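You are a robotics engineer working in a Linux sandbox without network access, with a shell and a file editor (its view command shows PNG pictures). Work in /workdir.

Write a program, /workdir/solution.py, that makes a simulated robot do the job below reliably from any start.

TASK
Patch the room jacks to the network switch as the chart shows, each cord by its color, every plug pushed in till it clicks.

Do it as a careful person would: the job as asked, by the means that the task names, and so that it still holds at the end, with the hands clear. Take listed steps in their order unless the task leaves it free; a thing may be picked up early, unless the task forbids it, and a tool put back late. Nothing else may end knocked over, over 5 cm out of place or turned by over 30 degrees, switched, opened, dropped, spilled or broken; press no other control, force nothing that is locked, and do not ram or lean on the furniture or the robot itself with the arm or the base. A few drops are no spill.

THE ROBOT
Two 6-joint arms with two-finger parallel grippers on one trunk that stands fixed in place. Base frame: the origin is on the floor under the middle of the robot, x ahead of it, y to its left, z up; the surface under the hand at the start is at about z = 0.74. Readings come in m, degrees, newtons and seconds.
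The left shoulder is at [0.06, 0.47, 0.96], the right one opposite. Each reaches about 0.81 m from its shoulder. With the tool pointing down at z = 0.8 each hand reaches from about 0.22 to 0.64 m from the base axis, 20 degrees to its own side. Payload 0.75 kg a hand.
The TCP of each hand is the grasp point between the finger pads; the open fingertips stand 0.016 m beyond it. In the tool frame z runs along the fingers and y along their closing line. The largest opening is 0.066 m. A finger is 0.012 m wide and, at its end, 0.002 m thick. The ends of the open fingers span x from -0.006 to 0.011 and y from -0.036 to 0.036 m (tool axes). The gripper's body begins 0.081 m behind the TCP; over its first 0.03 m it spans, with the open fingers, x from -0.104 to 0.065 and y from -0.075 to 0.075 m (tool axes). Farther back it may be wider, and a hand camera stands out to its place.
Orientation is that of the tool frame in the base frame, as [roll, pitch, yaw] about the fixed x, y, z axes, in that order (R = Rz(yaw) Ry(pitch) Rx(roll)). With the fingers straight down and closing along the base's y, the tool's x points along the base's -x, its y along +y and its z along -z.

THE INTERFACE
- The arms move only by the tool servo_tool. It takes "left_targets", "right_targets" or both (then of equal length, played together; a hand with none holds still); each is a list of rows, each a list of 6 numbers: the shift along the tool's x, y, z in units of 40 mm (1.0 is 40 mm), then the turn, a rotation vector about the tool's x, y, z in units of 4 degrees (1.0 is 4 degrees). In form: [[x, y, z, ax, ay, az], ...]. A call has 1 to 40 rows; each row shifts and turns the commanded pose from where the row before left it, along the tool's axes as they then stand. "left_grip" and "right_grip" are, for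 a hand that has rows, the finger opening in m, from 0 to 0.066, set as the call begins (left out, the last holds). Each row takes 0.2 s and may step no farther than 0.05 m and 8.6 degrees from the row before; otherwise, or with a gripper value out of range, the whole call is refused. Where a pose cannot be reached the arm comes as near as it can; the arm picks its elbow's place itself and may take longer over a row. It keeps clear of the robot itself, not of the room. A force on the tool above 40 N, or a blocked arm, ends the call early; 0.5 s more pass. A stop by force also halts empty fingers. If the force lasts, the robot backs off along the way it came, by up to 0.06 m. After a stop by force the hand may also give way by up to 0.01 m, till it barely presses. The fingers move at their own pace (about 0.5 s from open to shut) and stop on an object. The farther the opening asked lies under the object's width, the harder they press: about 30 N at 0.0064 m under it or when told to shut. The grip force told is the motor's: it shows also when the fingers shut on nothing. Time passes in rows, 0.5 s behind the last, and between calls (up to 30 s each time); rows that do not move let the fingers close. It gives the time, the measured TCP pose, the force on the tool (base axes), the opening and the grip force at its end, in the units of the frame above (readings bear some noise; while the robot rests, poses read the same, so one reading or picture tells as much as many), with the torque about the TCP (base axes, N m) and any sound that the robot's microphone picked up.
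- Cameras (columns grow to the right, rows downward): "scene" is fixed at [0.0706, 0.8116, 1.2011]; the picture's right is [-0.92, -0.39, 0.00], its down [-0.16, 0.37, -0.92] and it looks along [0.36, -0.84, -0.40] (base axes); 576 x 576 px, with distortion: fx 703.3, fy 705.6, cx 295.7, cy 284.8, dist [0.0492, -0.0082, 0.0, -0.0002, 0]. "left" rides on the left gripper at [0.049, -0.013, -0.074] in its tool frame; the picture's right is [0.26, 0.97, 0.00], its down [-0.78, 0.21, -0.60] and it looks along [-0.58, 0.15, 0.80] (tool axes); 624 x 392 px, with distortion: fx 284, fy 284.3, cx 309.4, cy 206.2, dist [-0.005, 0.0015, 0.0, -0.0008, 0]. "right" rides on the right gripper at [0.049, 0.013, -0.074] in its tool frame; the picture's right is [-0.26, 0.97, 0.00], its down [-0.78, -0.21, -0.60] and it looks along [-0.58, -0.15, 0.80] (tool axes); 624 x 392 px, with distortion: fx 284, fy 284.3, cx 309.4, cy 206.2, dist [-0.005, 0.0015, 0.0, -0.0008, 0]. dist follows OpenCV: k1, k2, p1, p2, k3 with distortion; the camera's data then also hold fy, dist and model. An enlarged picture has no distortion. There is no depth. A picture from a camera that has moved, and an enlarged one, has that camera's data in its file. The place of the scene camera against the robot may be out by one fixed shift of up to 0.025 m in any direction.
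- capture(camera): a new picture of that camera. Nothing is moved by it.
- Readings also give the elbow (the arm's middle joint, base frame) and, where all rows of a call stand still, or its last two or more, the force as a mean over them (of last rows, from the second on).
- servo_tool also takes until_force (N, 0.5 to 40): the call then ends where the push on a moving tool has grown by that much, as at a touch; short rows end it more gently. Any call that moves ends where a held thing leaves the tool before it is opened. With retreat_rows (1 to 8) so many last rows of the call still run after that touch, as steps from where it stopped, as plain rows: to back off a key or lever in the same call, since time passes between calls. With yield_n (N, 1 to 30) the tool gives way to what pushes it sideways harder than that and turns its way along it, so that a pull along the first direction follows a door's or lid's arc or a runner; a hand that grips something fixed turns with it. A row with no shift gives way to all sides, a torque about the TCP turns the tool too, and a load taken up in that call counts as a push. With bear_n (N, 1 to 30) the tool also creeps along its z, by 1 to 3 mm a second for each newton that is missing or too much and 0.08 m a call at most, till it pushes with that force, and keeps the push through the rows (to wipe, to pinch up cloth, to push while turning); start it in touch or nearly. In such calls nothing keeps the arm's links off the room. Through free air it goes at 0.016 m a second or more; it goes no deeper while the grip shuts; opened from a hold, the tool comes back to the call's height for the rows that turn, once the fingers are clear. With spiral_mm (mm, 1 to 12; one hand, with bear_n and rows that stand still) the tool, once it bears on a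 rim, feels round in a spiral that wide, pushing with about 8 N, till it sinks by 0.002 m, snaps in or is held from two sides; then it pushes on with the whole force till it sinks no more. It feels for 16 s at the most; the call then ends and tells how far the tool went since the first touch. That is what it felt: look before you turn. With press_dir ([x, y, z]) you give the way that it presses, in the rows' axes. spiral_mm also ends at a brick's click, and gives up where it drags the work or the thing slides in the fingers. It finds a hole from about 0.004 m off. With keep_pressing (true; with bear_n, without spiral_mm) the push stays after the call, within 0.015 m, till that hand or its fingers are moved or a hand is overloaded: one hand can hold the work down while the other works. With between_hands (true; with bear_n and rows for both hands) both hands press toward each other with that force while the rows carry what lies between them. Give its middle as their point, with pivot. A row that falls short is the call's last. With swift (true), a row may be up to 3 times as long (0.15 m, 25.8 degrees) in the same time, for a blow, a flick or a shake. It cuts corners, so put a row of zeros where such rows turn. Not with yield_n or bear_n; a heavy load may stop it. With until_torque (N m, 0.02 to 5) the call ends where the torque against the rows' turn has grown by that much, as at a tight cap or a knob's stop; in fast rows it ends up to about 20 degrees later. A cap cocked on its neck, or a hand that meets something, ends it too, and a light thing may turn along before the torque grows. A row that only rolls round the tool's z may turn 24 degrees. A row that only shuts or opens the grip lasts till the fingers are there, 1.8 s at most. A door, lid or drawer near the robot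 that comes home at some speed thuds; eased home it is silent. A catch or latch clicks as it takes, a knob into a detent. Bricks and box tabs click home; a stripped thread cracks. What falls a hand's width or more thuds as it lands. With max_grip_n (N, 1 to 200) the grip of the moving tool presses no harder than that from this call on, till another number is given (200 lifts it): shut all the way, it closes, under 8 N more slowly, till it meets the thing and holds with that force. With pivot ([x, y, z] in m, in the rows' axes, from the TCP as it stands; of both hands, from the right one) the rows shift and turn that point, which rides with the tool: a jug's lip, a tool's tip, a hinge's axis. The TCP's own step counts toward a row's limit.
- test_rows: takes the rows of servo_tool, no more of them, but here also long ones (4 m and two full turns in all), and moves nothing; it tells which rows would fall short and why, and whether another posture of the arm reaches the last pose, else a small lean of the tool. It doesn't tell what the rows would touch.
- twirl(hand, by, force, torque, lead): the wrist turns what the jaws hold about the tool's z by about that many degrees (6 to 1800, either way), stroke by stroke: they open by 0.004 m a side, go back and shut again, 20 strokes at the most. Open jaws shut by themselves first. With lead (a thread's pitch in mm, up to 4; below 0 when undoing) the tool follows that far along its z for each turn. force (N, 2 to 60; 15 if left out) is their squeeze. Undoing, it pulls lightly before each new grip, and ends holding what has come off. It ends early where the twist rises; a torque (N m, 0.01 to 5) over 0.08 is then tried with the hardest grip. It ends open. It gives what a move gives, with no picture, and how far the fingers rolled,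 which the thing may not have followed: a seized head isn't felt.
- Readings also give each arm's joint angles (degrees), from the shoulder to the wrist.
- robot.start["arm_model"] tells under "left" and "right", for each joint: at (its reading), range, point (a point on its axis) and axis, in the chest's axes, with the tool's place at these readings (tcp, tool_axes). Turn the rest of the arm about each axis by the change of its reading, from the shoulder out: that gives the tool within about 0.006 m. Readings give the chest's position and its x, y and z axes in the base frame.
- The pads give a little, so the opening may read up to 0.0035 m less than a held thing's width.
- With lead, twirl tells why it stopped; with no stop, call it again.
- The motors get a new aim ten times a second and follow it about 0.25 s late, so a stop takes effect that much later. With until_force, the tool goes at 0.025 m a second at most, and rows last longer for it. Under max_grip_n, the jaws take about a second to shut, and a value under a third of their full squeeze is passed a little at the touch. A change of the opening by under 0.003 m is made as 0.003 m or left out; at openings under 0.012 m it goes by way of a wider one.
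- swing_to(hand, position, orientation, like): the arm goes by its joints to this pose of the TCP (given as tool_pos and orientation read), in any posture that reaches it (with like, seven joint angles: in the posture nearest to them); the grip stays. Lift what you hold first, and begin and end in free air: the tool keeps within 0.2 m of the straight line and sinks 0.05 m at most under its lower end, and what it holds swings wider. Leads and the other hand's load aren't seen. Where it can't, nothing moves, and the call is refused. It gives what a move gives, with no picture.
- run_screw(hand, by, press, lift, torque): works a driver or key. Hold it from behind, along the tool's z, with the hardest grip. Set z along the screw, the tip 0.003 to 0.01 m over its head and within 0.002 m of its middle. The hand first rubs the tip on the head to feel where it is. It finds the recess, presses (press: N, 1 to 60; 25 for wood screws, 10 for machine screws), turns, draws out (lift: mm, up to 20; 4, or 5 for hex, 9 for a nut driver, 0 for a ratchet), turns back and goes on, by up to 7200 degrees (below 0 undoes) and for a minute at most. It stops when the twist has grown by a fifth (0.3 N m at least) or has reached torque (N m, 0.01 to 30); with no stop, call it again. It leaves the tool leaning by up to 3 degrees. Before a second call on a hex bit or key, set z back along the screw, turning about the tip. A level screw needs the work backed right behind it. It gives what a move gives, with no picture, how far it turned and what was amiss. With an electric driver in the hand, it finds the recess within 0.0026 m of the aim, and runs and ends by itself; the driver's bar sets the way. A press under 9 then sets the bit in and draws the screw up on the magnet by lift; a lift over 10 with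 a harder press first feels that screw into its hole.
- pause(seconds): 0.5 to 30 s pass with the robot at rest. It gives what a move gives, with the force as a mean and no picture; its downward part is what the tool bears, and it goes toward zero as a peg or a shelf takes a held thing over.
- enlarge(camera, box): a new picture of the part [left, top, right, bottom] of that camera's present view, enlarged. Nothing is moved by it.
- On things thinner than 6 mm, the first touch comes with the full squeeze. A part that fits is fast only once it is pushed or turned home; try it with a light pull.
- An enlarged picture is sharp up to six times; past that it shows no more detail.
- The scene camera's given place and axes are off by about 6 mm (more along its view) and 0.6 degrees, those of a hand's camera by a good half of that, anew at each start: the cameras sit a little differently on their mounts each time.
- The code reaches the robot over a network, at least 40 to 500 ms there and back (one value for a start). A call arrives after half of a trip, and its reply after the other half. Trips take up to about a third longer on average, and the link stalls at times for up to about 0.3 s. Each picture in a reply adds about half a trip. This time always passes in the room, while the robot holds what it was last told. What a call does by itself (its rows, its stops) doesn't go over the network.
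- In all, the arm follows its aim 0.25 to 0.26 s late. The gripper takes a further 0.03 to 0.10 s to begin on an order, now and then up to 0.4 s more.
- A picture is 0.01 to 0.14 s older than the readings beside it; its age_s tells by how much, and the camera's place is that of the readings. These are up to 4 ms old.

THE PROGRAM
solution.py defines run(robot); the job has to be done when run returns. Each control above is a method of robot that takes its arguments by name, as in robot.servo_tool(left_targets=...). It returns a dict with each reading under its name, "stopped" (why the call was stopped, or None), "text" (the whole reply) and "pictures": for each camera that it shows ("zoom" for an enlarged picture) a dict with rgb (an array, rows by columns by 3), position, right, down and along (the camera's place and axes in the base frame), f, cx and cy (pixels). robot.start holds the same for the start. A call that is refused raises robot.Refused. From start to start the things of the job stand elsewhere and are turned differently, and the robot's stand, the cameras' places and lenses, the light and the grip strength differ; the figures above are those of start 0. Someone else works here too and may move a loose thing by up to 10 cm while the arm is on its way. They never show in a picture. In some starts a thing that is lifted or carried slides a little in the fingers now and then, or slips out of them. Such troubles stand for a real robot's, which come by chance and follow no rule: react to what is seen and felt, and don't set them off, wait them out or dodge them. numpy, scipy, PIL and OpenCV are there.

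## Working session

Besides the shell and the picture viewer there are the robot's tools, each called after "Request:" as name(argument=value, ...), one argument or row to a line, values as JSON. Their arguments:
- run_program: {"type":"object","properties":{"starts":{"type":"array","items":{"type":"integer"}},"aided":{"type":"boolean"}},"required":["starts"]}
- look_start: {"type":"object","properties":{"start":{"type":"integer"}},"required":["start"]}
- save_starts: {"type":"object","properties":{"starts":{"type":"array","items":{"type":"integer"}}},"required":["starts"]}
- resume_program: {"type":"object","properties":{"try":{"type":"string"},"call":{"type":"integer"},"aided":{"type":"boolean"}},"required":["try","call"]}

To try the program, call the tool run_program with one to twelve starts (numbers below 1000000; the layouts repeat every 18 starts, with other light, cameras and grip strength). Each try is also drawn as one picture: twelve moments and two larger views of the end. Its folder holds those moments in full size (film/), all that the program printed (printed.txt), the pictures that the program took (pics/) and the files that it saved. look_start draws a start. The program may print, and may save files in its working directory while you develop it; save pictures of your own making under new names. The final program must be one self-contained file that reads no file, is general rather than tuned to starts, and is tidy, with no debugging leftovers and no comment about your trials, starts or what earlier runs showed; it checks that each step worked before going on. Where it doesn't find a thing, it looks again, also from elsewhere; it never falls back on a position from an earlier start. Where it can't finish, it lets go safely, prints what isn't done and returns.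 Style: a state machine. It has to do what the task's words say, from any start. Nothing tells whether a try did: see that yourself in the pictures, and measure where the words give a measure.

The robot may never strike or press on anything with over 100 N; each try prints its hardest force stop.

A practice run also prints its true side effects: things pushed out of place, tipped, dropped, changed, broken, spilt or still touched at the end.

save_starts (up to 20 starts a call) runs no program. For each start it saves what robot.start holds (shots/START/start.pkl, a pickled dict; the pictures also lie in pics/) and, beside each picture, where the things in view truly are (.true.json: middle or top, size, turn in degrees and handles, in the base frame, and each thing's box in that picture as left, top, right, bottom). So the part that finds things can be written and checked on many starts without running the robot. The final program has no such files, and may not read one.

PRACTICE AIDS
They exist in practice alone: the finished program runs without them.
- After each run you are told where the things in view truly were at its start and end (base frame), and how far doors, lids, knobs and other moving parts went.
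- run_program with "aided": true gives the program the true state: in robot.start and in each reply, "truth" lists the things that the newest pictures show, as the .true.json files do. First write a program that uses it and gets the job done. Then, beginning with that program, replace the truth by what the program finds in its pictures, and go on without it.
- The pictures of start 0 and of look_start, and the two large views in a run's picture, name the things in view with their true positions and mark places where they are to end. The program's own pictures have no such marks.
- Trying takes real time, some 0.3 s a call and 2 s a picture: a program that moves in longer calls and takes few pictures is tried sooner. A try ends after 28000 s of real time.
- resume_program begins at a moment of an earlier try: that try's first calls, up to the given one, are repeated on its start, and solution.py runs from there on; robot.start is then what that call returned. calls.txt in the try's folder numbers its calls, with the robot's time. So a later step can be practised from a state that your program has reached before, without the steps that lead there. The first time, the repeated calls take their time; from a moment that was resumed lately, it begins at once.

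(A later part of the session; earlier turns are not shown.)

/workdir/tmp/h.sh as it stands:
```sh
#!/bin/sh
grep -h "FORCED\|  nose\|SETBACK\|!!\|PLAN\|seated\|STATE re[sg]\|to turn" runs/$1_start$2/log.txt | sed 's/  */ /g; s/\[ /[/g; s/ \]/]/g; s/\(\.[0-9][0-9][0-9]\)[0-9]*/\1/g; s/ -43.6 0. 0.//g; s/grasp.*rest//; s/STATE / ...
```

```bash
cd /workdir && cat src/50_job.py
```

```text
# ---------------------------------------------------------------- the job

CHART_LOOKOUTS = ((0, -6), (0, 4), (0, -16), (0, 14), (0, -26), (0.12, -15), (0.12, -30))
JACK_LOOKOUTS = ((6, 5), (6, 13), (13, 8), (-2, 8))
SEARCH_RADII = np.array([2.0, 2.0, 2.6, 1.5, 3.0]) * MM
PUSHING_FORCES = (8, 12, 16, 20, 24, 28)
PULLING_FORCES = (8, 14, 20, 26)
# Tool places (x, z in the panel's frame) and pitches that pan the camera over the table from one point.
SURVEY_LOOKOUTS = ((-0.151, 0.217, 20), (-0.167, 0.2, 5), (-0.186, 0.189, -10))
MOST_TURNS, MOST_PLANS, MOST_SETBACKS = 2, 150, 80


class Job:
    """The state machine. Each state does one step, checks it and returns the next state."""

    def __init__(self, robot):
        self.robot = robot
        self.arms = [Arm(robot, name) for name in ("left", "right")]
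        self.calibration = self.table = self.chart = self.plan = self.way = None
        self.labels = {}
        # The spot that is being gripped (base frame), the plug in the fingers (tool frame) and its jack (base frame).
        self.seen = self.held = self.jack = None
        self.entries = self.turns = self.plans = self.setbacks = 0
        self.snagged = self.on_side = False
        # While the other hand turns the plug over: that hand, and the way that it rolls.
        self.helper = self.rolling = None

    def run(self):
        """Whatever goes wrong in a state, a refused call too, is a setback to recover from."""
        state = self.find_panel
        while state:
            note("STATE", state.__name__)  #D
            try:
                state = state()
            except Exception as setback:
                note("SETBACK", state.__name__, setback, "" if isinstance(setback, Setback) else "CRASH " + _tb.format_exc())  #D
                self.setbacks += 1
                self.snagged = isinstance(setback, Snag)
                state = self.recover if self.setbacks < MOST_SETBACKS + 4 else None
        self.report()

    def report(self):
        if not self.chart:
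            print("Not done: the panel was not found or its chart could not be read.")
            return
        missing = [f"{colour} in jack {jack + 1} from the left"
                   for colour, jacks in self.chart.items() for jack in jacks if jack not in self.table.filled]
        print("Not done: " + ", ".join(missing) if missing else "All plugs are in.")

    @property
    def panel(self):
        return self.calibration.panel

    @property
    def empty_jacks(self):
        return [jack for jack in ALL_JACKS if jack not in self.table.filled]

    @property
    def nearest_first(self):
        return sorted(self.arms, key=lambda arm: arm is not self.arm)

    # ---- moving

    @staticmethod
    def go(arm, goal, grip=None):
        """Takes the hand to the goal, above everything that stands on the table."""
        ends = [shifted(pose, (0, 0, max(0, SAFE_Z - pose[2, 3]))) for pose in (arm.pose, goal)]
        if distance(arm.pose, ends[0]) > 12 * MM:
            arm.travel(ends[0])
        arm.travel(ends[1], goal, grip=grip)

    def park(self, arm):
        goal = leaning((0.30, 0.45 * arm.side, 1.02))
        if distance(arm.pose, goal) > 30 * MM:
            self.go(arm, goal)

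    def bring(self, arm, goal, grip=WIDE_OPEN):
        """Only one hand is before the panel at a time."""
        for other in self.arms:
            if other is not arm:
                self.park(other)
        self.arm = arm
        self.go(arm, goal, grip)

    def lookout(self, arm, place, yaw=0, pitch=0):
        """A tool pose given in the panel's frame, drawn toward the arm's side till it is in easy reach."""
        poses = [self.panel @ leaning(np.add(place, (0, arm.side * aside, 0)), yaw, pitch) for aside in np.arange(0, 0.3, 0.02)]
        return next((pose for pose in poses if arm.margin([pose]) > 8 and np.linalg.norm(arm.wrist(pose)) < 0.555), poses[-1])

    @property
    def spot(self):
        """The pose of the spot that is being gripped, without its roll."""
        return self.seen @ frame(roll=-roll_of(self.seen))

    def tool_at_spot(self, above=0, back=0, aside=0):
        """The tool pose of the grasp, or one so far above it along the fingers, and back and aside over the table."""
        grasp = self.plan.grasp
        return backed_off(displaced(self.spot, back, aside) @ inverse(grasp.spot) @ grasp.tool, above)

    def tool_at_jack(self, depth, across=(0, 0), pitch=-2.0, yaw=0.0):
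        """The tool pose that has the plug's tip this deep in the jack, tilted about the part that is inside.
        A plug that dips its nose jams, so it is held a little nose up."""
        inside = frame((max(depth, 0) / 2, 0, 0))
        return plug_in(self.jack @ inside @ frame(pitch=pitch, yaw=yaw) @ inverse(inside), depth, across) @ inverse(self.held)

    def depth_read(self):
        return apply(inverse(self.jack) @ self.arm.pose @ self.held, (NOSE[1, 0], 0, 0))[0]

    def check_hold(self):
        if not self.plan.grasp.widths[0] < self.arm.opening < self.plan.grasp.widths[1]:
            raise Setback("the fingers don't hold the plug")

    def wiggle(self, force):
        """Pushes the plug in with the force, or pulls it out, while rocking it so that it doesn't jam."""
        depth, phases = min(self.depth_read() + np.sign(force) * MM, SEATED_DEPTH), np.arange(1, 17) / 16 * 2 * np.pi
        sideways = 4 * ramp(phases, 2 * np.pi, 1.6 * np.pi)
        self.arm.press([self.tool_at_jack(depth, pitch=3.5 * (np.sin(phase) - 1), yaw=2 * np.sin(2 * phase)) for phase in phases],
                       [self.jack[:3, :3] @ (force, side * np.cos(3 * phase), side * np.sin(3 * phase)) for side, phase in zip(sideways, phases)])
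        show_tip(self, f"{force} N")  #D

    def back_out(self):
        """Draws the plug out of its jack. Tells whether it came out."""
        arm = self.arm
        arm.relax()
        for force in PULLING_FORCES:
            if self.depth_read() > 3 * MM:
                self.wiggle(-force)
        arm.relax()
        if self.depth_read() > 6 * MM:
            return False
        arm.travel(shifted(arm.pose, -max(0, self.depth_read() + 15 * MM) * self.jack[:3, 0]), step=5 * MM, free=False)
        return True

    def put_down(self, held, resting):
        """Lays the plug on the table and lets it go."""
        arm = self.arm
        arm.travel(*carrying_way(arm.pose, held, shifted(resting, (0, 0, 3 * MM))), step=15 * MM, free=False)
        self.table.places[self.plan.jack] = resting
        self.let_go()

    @staticmethod
    def open_and_leave(arm):
        """Opens the fingers and, only once they are open, draws them back."""
        opening = max(22 * MM, min(arm.opening + 6 * MM, 28 * MM))
        for _ in range(3):
            arm.grip(opening)
            if arm.opening > opening - 4 * MM:
                break
        arm.travel(backed_off(arm.pose, 50 * MM), step=12 * MM)

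    def let_go(self):
        self.held = None
        self.open_and_leave(self.arm)

    def take_back(self):
        """Grips the plug again that the other hand may hold, and sends that hand away."""
        helper, self.helper = self.helper, None
        self.arm.grip(0)
        self.open_and_leave(helper)
        self.park(helper)

    # ---- looking

    def sight_panel(self, view, wide=14 * MM):
        """Finds the panel near where it is expected, and calibrates the arm by it. Gives its pose (tool frame) or None."""
        arm = self.arm
        pose = inverse(arm.pose) @ self.panel
        steps = np.arange(-wide, wide + 0.1 * MM, 0.75 * MM)
        pose = best_shift(view, jack_edges(view, self.empty_jacks, 2 * MM), pose, grid([-8 * MM, 0, 8 * MM], steps, steps))
        pose, share, count = fit_pose([view], lambda view, _: panel_outline(view, self.empty_jacks), pose, spread(15, 3), (2, 1.2, 0.6, 0.3))
        note("  panel", arm.name, round(share, 2), count)  #D
        if share < 0.6 or count < 35:
            snap("nopanel", view, [(apply(pose, np.vstack([e.points for e in panel_outline(view, self.empty_jacks)])), (0, 0, 255))])  #D
            return None
        self.learn_panel(view, pose, count)
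        return pose

    def learn_panel(self, view, pose, count):
        """The face's few edges tell its pitch poorly, and its other angles only where several jacks show."""
        turn = 0.7 if count > 150 else 2.0
        self.calibration.learn_panel(self.arm, pose, middle_in_sight(view, pose), spread(1.5, (turn, 6, turn)))

    def still_lying(self, view, plug):
        """Whether the view shows the plug where it lay before."""
        pose = inverse(self.arm.pose) @ plug.pose @ frame(roll=plug.roll)
        return shift_onto_plug(view, plug.colour, pose, 4 * MM)[1] > 0.75

    def loose_plugs(self, view, colour, known):
        """The plugs of a colour that the view shows lying on the table, beside those that are known."""
        arm, tool, found = self.arm, self.arm.pose, []
        seated = [view.project(apply(inverse(tool) @ self.table.at_jack(jack, SEATED_DEPTH), BOOT.mean(0))) for jack in self.table.filled]
        for place in boot_places(view, tool, colour, apply(self.panel, (-0.15, 0, 0))[:2], (0.15, 0.42)):
            pixel = view.project(apply(inverse(tool), place))
            if (any(np.linalg.norm(pixel - other) < 12 for other in seated)
                    or any(np.linalg.norm(place - apply(plug.pose, BOOT.mean(0))) < 12 * MM for plug in known + found)):
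                continue
            flat = inverse(tool) @ frame(place - BOOT.mean(0))
            depth = 10 * MM / max(0.3, unit(apply(tool, view.mount[:3, 3]) - place)[2])
            rating, pose = match_plug(view, colour, flat, grid([0], [0], range(0, 360, 10)), 6 * MM, (-depth, 0, depth))[0]
            if rating < 0.45:
                continue
            close = arm.look_closely(apply(pose, corners([[-0.045, -0.02, -0.01], [0.025, 0.02, 0.01]]))).of_colour(colour)
            pose, share, rating = find_plug(close, tool, colour, pose, 4 * MM)
            note("  plug", colour, rpy(inverse(self.panel) @ tool @ pose), round(share, 2), round(rating, 2))  #D
            snap("plug", close, [(plugpts(close, pose), (0, 255, 255))])  #D
            plug = loose_plug(colour, tool @ pose)
            if (rating > 0.45 and share > 0.5 and rating + share > 1.2
                    and all(distance(plug.pose, other.pose) > 12 * MM for other in known + found)
                    and all(distance(plug.pose, other) > 30 * MM for other in self.table.seated(colour))):
                found.append(plug)
                if not self.plans and lies_flat(plug.pose):
                    self.calibration.learn_height(arm, pose)
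                    tool = arm.pose
            if len(found) == self.table.unseen(colour):
                break
        return found

    def spot_plugs(self, view, earlier):
        """Adds the plugs that the view shows to those on the table. Those that lie as they did earlier need no closer look."""
        table = self.table
        for colour in self.chart:
            own = view.of_colour(colour)
            for plug in earlier:
                known = [other for other in table.plugs if other.colour == colour]
                if (plug.colour == colour and table.unseen(colour) and self.still_lying(own, plug)
                        and all(distance(plug.pose, other.pose) > 12 * MM for other in known)):
                    table.plugs.append(plug)
            if table.unseen(colour):
                table.plugs += self.loose_plugs(own, colour, [plug for plug in table.plugs if plug.colour == colour])

    def sight_plug(self, wide, afresh=False):
        """Measures the plug that is to be taken, if it lies within this distance of where it was last seen.
        Afresh, it may also be tilted otherwise. Tells whether it was seen."""
        arm, colour = self.arm, self.plan.plug.colour
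        expected = inverse(arm.pose) @ self.seen
        view = arm.look_closely(apply(expected, corners(PLUG_BODY + np.array([[-1], [1]]) * (wide + 2 * MM)))).of_colour(colour)
        pose, share, rating = (find_plug(view, arm.pose, colour, expected, wide) if afresh
                               else refit_plug(view, colour, shift_onto_plug(view, colour, expected, wide)[0], pitch=1.5))
        note("  sight plug", rpy(inverse(expected) @ pose), round(share, 2), round(rating, 2), contact_contrast(view, pose))  #D
        snap("sight", view, [(plugpts(view, pose), (0, 255, 255))])  #D
        if rating < 0.45 or share < 0.45 or rating + share < 1.1 or distance(pose, expected) > (4 if afresh else 2) * wide + 2 * MM:
            return False
        self.seen = arm.pose @ pose
        return True

    def sight_cord(self, wide):
        """Measures the spot of the cord that is to be pinched, as sight_plug does a plug."""
        arm, colour = self.arm, self.plan.plug.colour
        expected = inverse(arm.pose) @ self.seen
        view = arm.look_closely(apply(expected, grid([-1, 1], [-1, 1], [-0.2]) * (wide + 14 * MM))).of_colour(colour)
        pose, rating = match_cord(view, colour, expected, wide)
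        note("  sight cord", rpy(inverse(expected) @ pose), round(rating, 2))  #D
        snap("cord", view, [(apply(pose, grid(np.arange(-11, 12, 2), [-2.3, 2.3], [-4]) * MM), (0, 255, 255))])  #D
        if rating > 0.4:
            self.seen = arm.pose @ pose
        return rating > 0.4

    def sight_spot(self, wide):
        return self.sight_cord(wide) if self.plan.grasp.widths == ON_CORD else self.sight_plug(wide)

    def view_held(self):
        """A close view of the plug in the fingers. Checks that no other cord is caught between them over it."""
        self.check_hold()
        held, half = self.held @ self.plan.grasp.spot, self.arm.opening / 2
        view = self.arm.look_closely(apply(held, np.array([[-41, -6, -7], [-41, 6, -7], [18, -10, 8], [18, 10, 8]]) * MM))
        rows = apply(inverse(held), BETWEEN_TIPS)[0] + np.arange(-10, 7, 4) * MM
        top = view.project(apply(held, grid(rows, np.linspace(-0.8, 0.8, 11) * half, [half + 1.5 * MM])))
        covered = sample(view.cords(set(COLOURS) - {self.plan.plug.colour}), top).reshape(5, -1).mean(1)
        note("  covered", covered.round(2))  #D
        if covered.min() > 0.25:
            snap("caught", view)  #D
            raise Snag("another cord is caught in the fingers")
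        return view

    def well_held(self, pose, share):
        """Whether a plug that was seen to sit so between the fingers can be pushed in."""
        arm, gripped = self.arm, apply(inverse(pose), BETWEEN_TIPS)
        tool = self.table.at_jack(self.plan.jack, SEATED_DEPTH) @ inverse(pose)
        note("  held", rpy(inverse(self.plan.grasp.held) @ pose), round(share, 2))  #D
        return (share > 0.5 and -20 * MM < gripped[0] < -4 * MM and -12 * MM < gripped[2] < 3 * MM and arm.margin([tool]) > 0.5
                and self.table.clearance(apply(tool, hand_points(arm.opening)), self.table.filled) > 0.5 * MM)
< truncated lines 285-400 >
...w = arm.look()
                self.sight_panel(view)
                snap("scan", view)  #D
                self.spot_plugs(view, earlier)
                table.top.add(view, arm.pose)
            inferred = [plug for colour in self.chart for plug in table.inferred(colour)] if index else []
            if sum(plug.length > CORD_LENGTH / 2 for plug in inferred) == sum(map(table.unseen, self.chart)):
                break
        table.plugs += inferred
        show_table(self)  #D
        return self.choose

    def choose(self):
        self.plans += 1
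        if self.plans > MOST_PLANS:
            return self.withdraw
        self.plan = self.table.next_plan(self.chart)
        if not self.plan:
            raise Setback("no plug that can be taken was seen")
        show_plan(self)  #D
        return self.peek

    def peek(self):
        """Looks down the way that the fingers will come, to see whether all lies as planned and what lies across it."""
        plan, table = self.plan, self.table
        arm, planned, grasp = plan.arm, plan.plug, plan.grasp
        self.bring(arm, peephole(arm, planned.pose @ grasp.tool))
        pinching = grasp.widths == ON_CORD
        self.seen = planned.pose @ (grasp.spot if pinching else frame(roll=planned.roll))
        if not (self.sight_cord(22 * MM) if pinching else self.sight_plug(12 * MM, afresh=True)):
            table.plugs = table.others(planned)
            raise Setback("the plug is not where it was")
        plug = loose_plug(planned.colour, self.seen)
        change = inverse(planned.pose) @ plug.pose
        if not pinching and (distance(plug.pose, planned.pose) > 14 * MM or abs(heading(change)) > 14 or abs(pitch_of(change)) > 10
                             or mismatch(grasp, plug.roll) > 1.15):
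            table.plugs, self.way = table.others(planned) + [plug], None
        else:
            if not pinching:
                self.seen = turned(levelled(self.seen), plug.roll, pitch_of(plug.pose))
            around = apply(inverse(arm.pose) @ self.spot, corners(np.array([[-75, -30, -6], [20, 30, 15]]) * MM))
            self.way = table.way_in(plan, arm.look_closely(around), self.spot)
        if not self.way:
            table.tried.append(plan)
            return self.choose
        return self.approach

    def approach(self):
        """Closes in on the spot, looking again at each step. Shut fingers push hanging cords aside as they move over it and open."""
        arm, grasp, (back, aside, parting, _) = self.arm, self.plan.grasp, self.way
        self.go(arm, self.tool_at_spot(HOVER, back, aside), 0 if parting else grasp.opening)
        seen = self.sight_spot(12 * MM)
        if parting:
            arm.travel(self.tool_at_spot(parting, back, aside), self.tool_at_spot(parting, back), step=8 * MM, free=False)
            arm.grip(grasp.opening)
        else:
            arm.travel(self.tool_at_spot(24 * MM, back), step=10 * MM)
        if not self.sight_spot(5 * MM if seen and not parting else 10 * MM) and not seen:
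            raise Setback("the plug is not where it was")
        arm.travel(self.tool_at_spot(0 if back else 7 * MM, back), step=6 * MM, free=not back)
        self.sight_spot(3 * MM)
        return self.take

    def take(self):
        """Sets the fingertips on the table, if the spot lies on it, and grips."""
        arm, grasp, goal = self.arm, self.plan.grasp, self.tool_at_spot()
        arm.travel(goal, step=4 * MM, free=False)
        note("  landed", ((arm.pose - goal)[:3, 3] / MM).round(1), arm.force)  #D
        if lies_flat(self.plan.plug.pose @ grasp.spot) and arm.pose[2, 3] - goal[2, 3] < 7 * MM:
            depth, force = (3 * MM, 5) if grasp.widths == ON_CORD else (0, 2)
            arm.press([shifted(goal, (0, 0, -depth))], [np.array([0, 0, -force - 5 * abs(goal[2, 1])])])
        note("  pressed", ((arm.pose - goal)[:3, 3] / MM).round(1), arm.force)  #D
        if arm.pose[2, 3] - goal[2, 3] > 6.5 * MM:
            raise Setback("the fingers came down on something")
        arm.grip(0)
        self.held = grasp.held
        note("  closed", arm.opening, ((arm.pose - goal)[:3, 3] / MM).round(1), arm.force)  #D
        self.check_hold()
        return self.lift

    def lift(self):
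        """Draws what is held out from under the cords by the way that the fingers came, and lifts it."""
        arm, way = self.arm, self.way
        drawn = shifted(arm.pose, levelled(self.seen)[:3, :3] @ (-way.retreat, way.aside, way.retreat / 10))
        arm.travel(drawn, backed_off(drawn, HOVER), step=12 * MM)
        self.check_hold()
        self.turns = 0
        return self.inspect if self.plan.resting is None else self.lay_down

    def lay_down(self):
        self.view_held()
        self.put_down(self.held, self.plan.resting)
        self.table.plugs = self.table.others(self.plan.plug)
        self.table.tried.append(self.plan)
        return self.survey

    def inspect(self):
        """Checks how the plug is held. The boot is less high than wide, and the contacts are on its top."""
        view, self.on_side = self.view_held(), self.arm.opening < BOOT_ON_SIDE
        pose, share = fit_held_plug(view, self.held, 90 * self.on_side)
        upright = not self.on_side and shows_contacts(view, pose)
        note("  contacts", contact_contrast(view, pose), round(share, 2), self.arm.opening)  #D
        if upright and self.well_held(pose, share):
            self.held = pose
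            return self.carry
        if not upright and not self.on_side:
            pose, share = fit_held_plug(view, self.held, 180)
        note("  to turn", rpy(inverse(self.held) @ pose), round(share, 2))  #D
        snap("held", view, [(plugpts(view, pose @ frame(roll=90 * self.on_side)), (0, 255, 255))])  #D
        if share < 0.5 or self.turns == MOST_TURNS:
            raise Setback("the plug sits badly in the fingers")
        self.held, self.turns = pose, self.turns + 1
        return self.offer

    def offer(self):
        """Holds the plug out to the other hand, which comes up before it with its camera over the plug's top or underside."""
        arm, helper = self.nearest_first
        meeting = self.table.meeting(self.plan, helper, self.held)
        if not meeting:
            raise Setback("the hands can't meet")
        pose, self.rolling = meeting
        arm.travel(shifted(arm.pose, (0, 0, max(0, SAFE_Z - 40 * MM - arm.pose[2, 3]))), pose @ inverse(self.held), step=20 * MM)
        self.check_hold()
        self.helper, self.seen = helper, arm.pose @ self.held @ frame(roll=90 * self.rolling * self.on_side)
        self.go(helper, backed_off(self.seen @ NOSE_HOLD, MEETING_STANDOFF), NOSE_OPENING)
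        return self.turn_over

    def turn_over(self):
        """The other hand takes the plug by its nose and rolls it upright between the opened fingers of the first."""
        arm, helper = self.arm, self.helper
        self.sight_nose(16 * MM)
        helper.travel(backed_off(self.seen @ NOSE_HOLD, 14 * MM), step=8 * MM)
        top_seen = self.sight_nose(5 * MM)
        helper.travel(self.seen @ NOSE_HOLD, step=4 * MM, free=False)
        helper.grip(0)
        note("  nose", helper.opening, top_seen, self.on_side)  #D
        if not ON_NOSE[0] < helper.opening < ON_NOSE[1]:
            raise Setback("the other hand doesn't hold the plug")
        arm.grip(32 * MM)
        nose, turn = helper.pose @ inverse(NOSE_HOLD), self.rolling * (180 * (not top_seen) - 90 * self.on_side)
        helper.travel(*[nose @ frame(roll=roll) @ NOSE_HOLD for roll in np.linspace(0, turn, abs(turn) // 15 + 1)], step=10 * MM)
        return self.regrip

    def regrip(self):
        arm, grasp = self.arm, self.plan.grasp
        self.seen = arm.pose @ self.held
        self.sight_plug(6 * MM)
        arm.travel(self.seen @ inverse(grasp.held), step=4 * MM, free=False)
        self.held = grasp.held
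        self.take_back()
        return self.inspect

    def carry(self):
        self.jack, self.entries = jack_pose(self.panel, self.plan.jack), 0
        self.arm.travel(*carrying_way(self.arm.pose, self.held, self.jack_lookouts()[0]), step=20 * MM)
        return self.find_jack

    def jack_lookouts(self):
        """Poses of the plug at which the camera sees past it to the jack."""
        return [plug_in(self.jack, -STANDOFF, (-aside * self.arm.side * MM, -below * MM)) for aside, below in JACK_LOOKOUTS]

    def find_jack(self):
        for index, place in enumerate(self.jack_lookouts()):
            if index or self.entries:
                self.arm.travel(place @ inverse(self.held), step=8 * MM)
            self.sight_held()
            if self.sight_jack(13 * MM, spread(5, (1, 2, 1))):
                return self.aim
        raise Setback("the jack is not in sight")

    def aim(self):
        """Brings the plug's tip straight before the jack and measures both once more."""
        self.arm.travel(self.tool_at_jack(-20 * MM), self.tool_at_jack(-11 * MM), step=6 * MM)
        self.sight_held()
        self.sight_jack(4 * MM, spread(1.5, (0.5, 1.5, 0.5)))
        return self.enter

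    def enter(self):
        """Sets the nose on the jack and circles it there under a light push, so that it slips in."""
        arm, steps = self.arm, np.arange(30)
        arm.clicked = False
        arm.travel(self.tool_at_jack(-4 * MM), self.tool_at_jack(1 * MM), step=3 * MM, free=False)
        show_tip(self, "in")  #D
        radii = np.minimum(1, steps / 20) * np.minimum(1, steps[::-1] / 3)
        circle = radii[:, None] * np.column_stack([np.cos(36 * DEG * steps), np.sin(36 * DEG * steps)])
        arm.press([self.tool_at_jack(1.5 * MM, SEARCH_RADII[self.entries] * point) for point in circle],
                  [self.jack[:3, :3] @ (4.5, *(2 * point)) for point in circle])
        show_tip(self, "circle")  #D
        return self.push

    def push(self):
        """Pushes harder and harder till the latch clicks, as long as the plug goes in as far as it should."""
        arm = self.arm
        for force in PUSHING_FORCES:
            self.wiggle(force)
            if arm.clicked:
                return self.release
            if self.depth_read() < min((force - 2) / 3, 8) * MM:
                break
        snap("blocked", arm.look_closely(apply(self.held, grid([-10, 20], [-12, 12], [-5, 12]) * MM)))  #D
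        self.entries += 1
        if not self.back_out():
            return self.release
        if self.entries == len(SEARCH_RADII):
            raise Setback("the plug doesn't go in")
        return self.find_jack

    def release(self):
        self.table.filled[self.plan.jack] = self.plan.plug.colour
        self.table.plugs = self.table.others(self.plan.plug)
        self.arm.relax()
        self.let_go()
        return self.survey

    def verify(self):
        """Looks closely at the plugged jacks. One that has lost its plug counts as empty again."""
        table, unsure = self.table, set(self.table.filled)
        for aside, row in itertools.product((0, 0.05, -0.05), (ROOM_JACKS, SWITCH_JACKS)):
            jacks = [jack for jack in unsure if JACK_Y[jack] in row]
            if not jacks:
                continue
            place = (-0.07, JACK_Y[jacks].mean() + aside, 0.12)
            arm = min(self.nearest_first, key=lambda arm: round(distance(self.lookout(arm, place, 0, 22), self.panel @ frame(place)), 2))
            self.bring(arm, self.lookout(arm, place, 0, 22))
            view = arm.look_closely(apply(inverse(arm.pose) @ self.panel, corners(box_of(row) * [0, 1, 0.8] - [[0.03, 0, 0], [0, 0, 0]])))
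            panel = self.sight_panel(view)
            snap("verify", view)  #D
            for jack in jacks * (panel is not None):
                bare = bare_nose(view, panel, jack, table.filled[jack])
                note("  seated", jack, bare)  #D
                if bare is None and dark_jacks(view, panel)[jack] > 0:
                    del table.filled[jack]
                    return self.survey
                if bare is not None and bare > 0.9 * MM:
                    self.plan = table.repush(jack, SEATED_DEPTH - bare - 1 * MM)
                    return self.reseat
                if bare is not None:
                    unsure.remove(jack)
        return self.withdraw

    def reseat(self):
        """Grips a plug that stands out of its jack, to push it home."""
        plan, table = self.plan, self.table
        arm, tool = plan.arm, inverse(self.panel) @ plan.plug.pose @ inverse(plan.grasp.held)
        self.plans += 1
        if self.plans > MOST_PLANS:
            return self.withdraw
        self.bring(arm, backed_off(self.panel @ tool, HOVER), plan.grasp.opening)
        for above in (24 * MM, 0):
            self.sight_panel(arm.look())
            arm.travel(backed_off(self.panel @ tool, above), step=6 * MM, free=above > 0)
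        arm.grip(0)
        self.check_hold()
        del table.filled[plan.jack]
        self.held, self.jack, self.way = plan.grasp.held, jack_pose(self.panel, plan.jack), Way(0, 0, 0, STANDOFF)
        arm.clicked, self.entries = False, 0
        return self.push

    def recover(self):
        """After a setback: leaves a plug that has clicked in, lays any other back, and starts afresh."""
        arm, plan = self.arm, self.plan
        if plan and not any(plan is each for each in self.table.tried):
            self.table.tried.append(plan)
        if self.helper:
            self.take_back()
        if self.held is not None and (plan.grasp.widths == ON_CORD or arm.opening > 1 * MM) and (arm.pose @ self.held)[2, 3] > TABLE_Z + 25 * MM:
            return self.lay_back
        if arm.pose[2, 3] < SAFE_Z - 20 * MM:
            self.let_go()
        self.held = None
        if self.setbacks >= MOST_SETBACKS:
            return self.withdraw
        return self.survey if self.chart else self.read_labels if self.table else self.find_panel

    def lay_back(self):
        """Lays the plug where it is easier to take or, if it is caught, where it was taken; failing that, down where it is."""
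        arm, plan, held = self.arm, self.plan, self.held
        if self.jack is not None:
            if arm.clicked and distance(arm.pose @ held, plug_in(self.jack, SEATED_DEPTH)) < 6 * MM or not self.back_out():
                return self.release
        relay = not self.snagged and self.table.relay(plan.plug, plan.jack, [(0, arm, plan.grasp)])
        origin = displaced(plan.plug.pose, self.way.retreat, self.way.aside)
        self.held = None
        try:
            self.put_down(*((plan.grasp.held, relay.resting) if relay else (inverse(plan.grasp.tool), origin)))
        except Snag:
            here = lying(arm.pose @ held)
            self.put_down(held, shifted(here, (min(0, self.panel[0, 3] - 80 * MM - here[0, 3]), 0, 0)))
        return self.recover

    def withdraw(self):
        for arm in self.nearest_first:
            self.park(arm)
        return None


def run(robot):
    Job(robot).run()
```

```bash
cd /workdir && sed -n 283,402p src/50_job.py; for s in 87 89 90 91 93 94 96 97 99 101 102 104; do echo "$s: $(grep -c CRASH runs/038_start$s/log.txt) crash, $(grep -ci thud runs/038_start$s/log.txt) thud, $(grep -c SETBACK runs/038_start$s/log.txt) setbacks; $(grep 'seated' runs/038_start$s/log.txt | sed 's/.*seated//; s/\(\.[0-9]\{4\}\)[0-9]*/\1/' | tr '\n' ';')"; done
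```

```text
        return (share > 0.5 and -20 * MM < gripped[0] < -4 * MM and -12 * MM < gripped[2] < 3 * MM and arm.margin([tool]) > 0.5
                and self.table.clearance(apply(tool, hand_points(arm.opening)), self.table.filled) > 0.5 * MM)

    def sight_held(self):
        pose, share = fit_held_plug(self.view_held(), self.held)
        if not self.well_held(pose, share):
            raise Setback("the plug has shifted in the fingers")
        self.held = pose

    def sight_nose(self, wide):
        """Measures the plug that is held out to the other hand. Tells whether its contacts face that hand's camera."""
        helper, expected = self.helper, inverse(self.helper.pose) @ self.seen
        view = helper.look_closely(apply(expected, corners(NOSE + np.array([[-1], [1]]) * (wide + 4 * MM))))
        pose, share, rating = find_nose(view, self.plan.plug.colour, expected, wide)
        note("  sight nose", helper.name, rpy(inverse(expected) @ pose), round(share, 2), round(rating, 2), contact_contrast(view, pose))  #D
        snap("nose", view, [(plugpts(view, pose), (0, 255, 255))])  #D
        keep("offered", (helper.name, expected, view.mount, view.opening, helper.cast, self.plan.plug.colour, wide))  #D
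        if rating < 0.5 or share < 0.55:
            raise Setback("the plug that is held out is not in sight")
        self.seen = helper.pose @ pose
        return shows_contacts(view, pose)

    def sight_jack(self, wide, deviations):
        """Measures where the jack is, if it lies within this distance of where it is expected. Tells whether it was seen."""
        arm, pose = self.arm, inverse(self.arm.pose) @ self.jack
        view = arm.look_closely(apply(pose, grid([0], [-1, 1], [-0.6, 1.1]) * (wide + 14 * MM)))
        view.hide(apply(self.held, corners(part)) for part in (NOSE, BOOT))
        seen, rating = match_jack(view, pose, wide)
        seen, share, count = fit_pose([view], jack_outline(self.plan.jack, self.empty_jacks), seen, deviations, (1.0, 0.6, 0.3, 0.3))
        note("  jack", rpy(inverse(pose) @ seen), round(rating, 2), round(share, 2), count)  #D
        snap("jack", view, [(apply(seen, np.vstack([e.points for e in jack_outline(self.plan.jack, self.empty_jacks)(view, seen)])), (0, 0, 255))])  #D
        if rating < 0.4 or share < 0.55 or count < 15:
            return False
        seen = arm.pose @ seen
        self.jack = frame(seen[:3, 3], roll=np.arcsin(seen[2, 1]) / DEG, yaw=heading(seen))
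        return True

    # ---- states

    def find_panel(self):
        for x, z, pitch in ((0.32, 0.92, 40), (0.28, 0.96, 30), (0.38, 0.90, 40)):
            for arm, y in itertools.product(self.arms, (0.15, 0.02, 0.32)):
                self.bring(arm, leaning((x, y * arm.side, z), 0, pitch))
                view = arm.look()
                seen = search_panel(view, arm.pose)
                if seen is not None:
                    self.calibration = Calibration(self.arms, arm.pose @ seen)
                    self.table = Table(self.arms, self.calibration)
                    self.learn_panel(view, seen, 0)
                    return self.calibrate
        return self.withdraw

    def calibrate(self):
        """Each arm looks at the panel from several sides, to learn the errors of its readings."""
        for arm in self.nearest_first:
            self.bring(arm, self.lookout(arm, (-0.14, 0, 0.13), 0, 40))
            view = arm.look()
            seen = search_panel(view, arm.pose)
            if seen is not None:
                self.learn_panel(view, seen, 0)
            for place, yaw, pitch in (((-0.09, 0.05, 0.07), 0, 20), ((-0.12, 0.15, 0.08), -35, 10),
                                      ((-0.11, 0, 0.08), 30, 15), ((-0.19, 0.05, 0.12), 0, 15)):
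                arm.travel(self.lookout(arm, np.multiply(place, (1, arm.side, 1)), yaw * arm.side, pitch))
                self.sight_panel(arm.look())
        note("PANEL", rpy(self.panel))  #D
        return self.read_labels

    def read_labels(self):
        """Reads what is written over each jack."""
        self.labels = {}
        for arm, aside in itertools.product(self.nearest_first, (0, 0.08, -0.08)):
            self.bring(arm, self.lookout(arm, (-0.14, aside, 0.13), 0, 45))
            for row in (ROOM_JACKS, SWITCH_JACKS):
                unread = [jack for jack in ALL_JACKS if JACK_Y[jack] in row and jack not in self.labels]
                if unread:
                    view = arm.look_closely(apply(inverse(arm.pose) @ self.panel, corners(box_of(row) * [0, 1, 1])))
                    panel = self.sight_panel(view)
                    snap("labels", view)  #D
                    for jack in unread * (panel is not None):
                        label = jack_label(view, panel, jack)
                        if label:
                            self.labels[jack] = label
            if len(self.labels) == len(JACK_Y):
                return self.read_chart
        raise Setback("the labels can't be read")

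    def read_chart(self):
        """Reads from the chart which room jack and which port each colour joins.
        The fingers hide a part of it, so its cells are gathered over several looks."""
        rows = [{jack: label for jack, label in self.labels.items() if JACK_Y[jack] in row} for row in (ROOM_JACKS, SWITCH_JACKS)]
        between_fingers = np.vstack([finger_points(np.array([TIP_FRONT, FINGER_ROOT]), side, WIDE_OPEN) for side in (1, -1)])
        jacks = {}
        for arm, (aside, yaw) in itertools.product(self.nearest_first, CHART_LOOKOUTS):
            self.bring(arm, self.lookout(arm, (-0.16, aside * arm.side, 0.2), yaw * arm.side, 15))
            view = arm.look_closely(between_fingers)
            snap("chart", view)  #D
            for (colour, end), word in chart_cells(view, inverse(arm.pose) @ self.panel).items():
                jack = same_word(word, rows[end])
                if jack is not None:
                    jacks[colour, end] = jack
            note("CHART", jacks)  #D
            if len(set(jacks.values())) == 2 * len(COLOURS):
                self.chart = {colour: (jacks[colour, 0], jacks[colour, 1]) for colour in COLOURS}
                return self.survey
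        raise Setback("the chart can't be read")

    def survey(self):
        """Looks over the table till all loose plugs are found, or at least their cords lead to them."""
        table = self.table
        self.plan = self.jack = None
        if len(table.filled) == 2 * len(self.chart):
            return self.verify
        earlier, table.plugs, table.top = [plug for plug in table.plugs if plug.sure], [], TopView(self.panel)
        offset = (0, 0.05, -0.05)[self.setbacks % 3]
        for index, (aside, arm) in enumerate(itertools.product((offset, 0.2), self.nearest_first)):
            for x, z, pitch in SURVEY_LOOKOUTS:
                self.bring(arm, self.lookout(arm, (x, aside * arm.side, z), -10 * arm.side, pitch))
                view = arm.look()
                self.sight_panel(view)
                snap("scan", view)  #D
87: 0 crash, 0 thud, 3 setbacks;  0 0.0; 1 0.0; 3 0.0; 5 0.0; 6 0.0; 7 0.0; 8 0.0; 10 0.0;
89: 0 crash, 0 thud, 2 setbacks;  0 0.0; 1 0.0; 3 0.0; 5 0.0; 6 0.0; 7 0.0; 8 0.0; 10 0.0;
90: 0 crash, 0 thud, 2 setbacks;  0 0.0; 1 0.0002; 3 0.0; 5 0.0; 6 0.0; 7 0.0; 8 0.0; 10 0.0;
91: 0 crash, 0 thud, 1 setbacks;  0 0.0; 1 0.0; 3 0.0; 5 0.0; 6 0.0; 7 0.0; 8 0.0; 10 0.0;
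93: 0 crash, 0 thud, 1 setbacks;  0 0.0; 1 0.0; 3 0.0; 5 0.0002; 6 0.0; 7 0.0; 8 0.0; 10 0.0;
94: 0 crash, 0 thud, 2 setbacks;  0 0.0; 1 0.0002; 3 0.0; 5 0.0; 6 0.0; 7 0.0; 8 0.0; 10 0.0;
96: 0 crash, 0 thud, 9 setbacks;  0 0.0; 1 0.0; 3 0.0; 5 0.0; 6 0.0; 7 0.0; 8 0.0; 10 0.0;
97: 0 crash, 0 thud, 2 setbacks;  0 0.0; 1 0.0; 3 0.0; 5 0.0; 6 0.0; 7 0.0; 8 0.0; 10 0.0;
99: 0 crash, 0 thud, 5 setbacks;  0 0.0; 1 0.0; 3 0.0; 5 0.0; 6 0.0; 7 0.0; 8 0.0; 10 0.0;
101: 0 crash, 0 thud, 7 setbacks;  0 0.0; 1 0.0; 3 0.0; 5 0.0; 6 0.0; 7 0.0; 8 0.0; 10 0.0;
102: 0 crash, 0 thud, 4 setbacks;  0 0.0; 1 0.0; 3 0.0; 5 0.0; 6 0.0; 7 0.0; 8 0.0; 10 0.0;
104: 0 crash, 0 thud, 3 setbacks;  0 0.0; 1 0.0; 3 0.0; 5 0.0; 6 0.0; 7 0.0; 8 0.0; 10 0.0;
```

```bash
cd /workdir && ls runs/038_start89 | grep verify; grep -h SETBACK runs/038_start*/log.txt | sed 's/^[ 0-9.]*//' | sed 's/.*SETBACK//' | sort | uniq -c | sort -rn | cut -c1-150
```

```text
s0573_verify.jpg
s0575_verify.jpg
     18  take the fingers don't hold the plug 
      4  take the fingers came down on something 
      3  approach the left arm's move was cut short 
      2  take the left arm's move was cut short 
      2  peek the plug is not where it was 
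      2  lift the left arm's move was cut short 
      2  inspect the plug sits badly in the fingers 
      1  turn_over the plug that is held out is not in sight 
      1  turn_over the other hand doesn't hold the plug 
      1  regrip the left arm's move was cut short 
      1  offer the left arm's move was cut short 
      1  lay_back the left arm's move was cut short 
      1  inspect another cord is caught in the fingers 
      1  find_jack the plug has shifted in the fingers 
      1  choose no plug that can be taken was seen 
```

View /workdir/runs/038_start89/s0573_verify.jpg

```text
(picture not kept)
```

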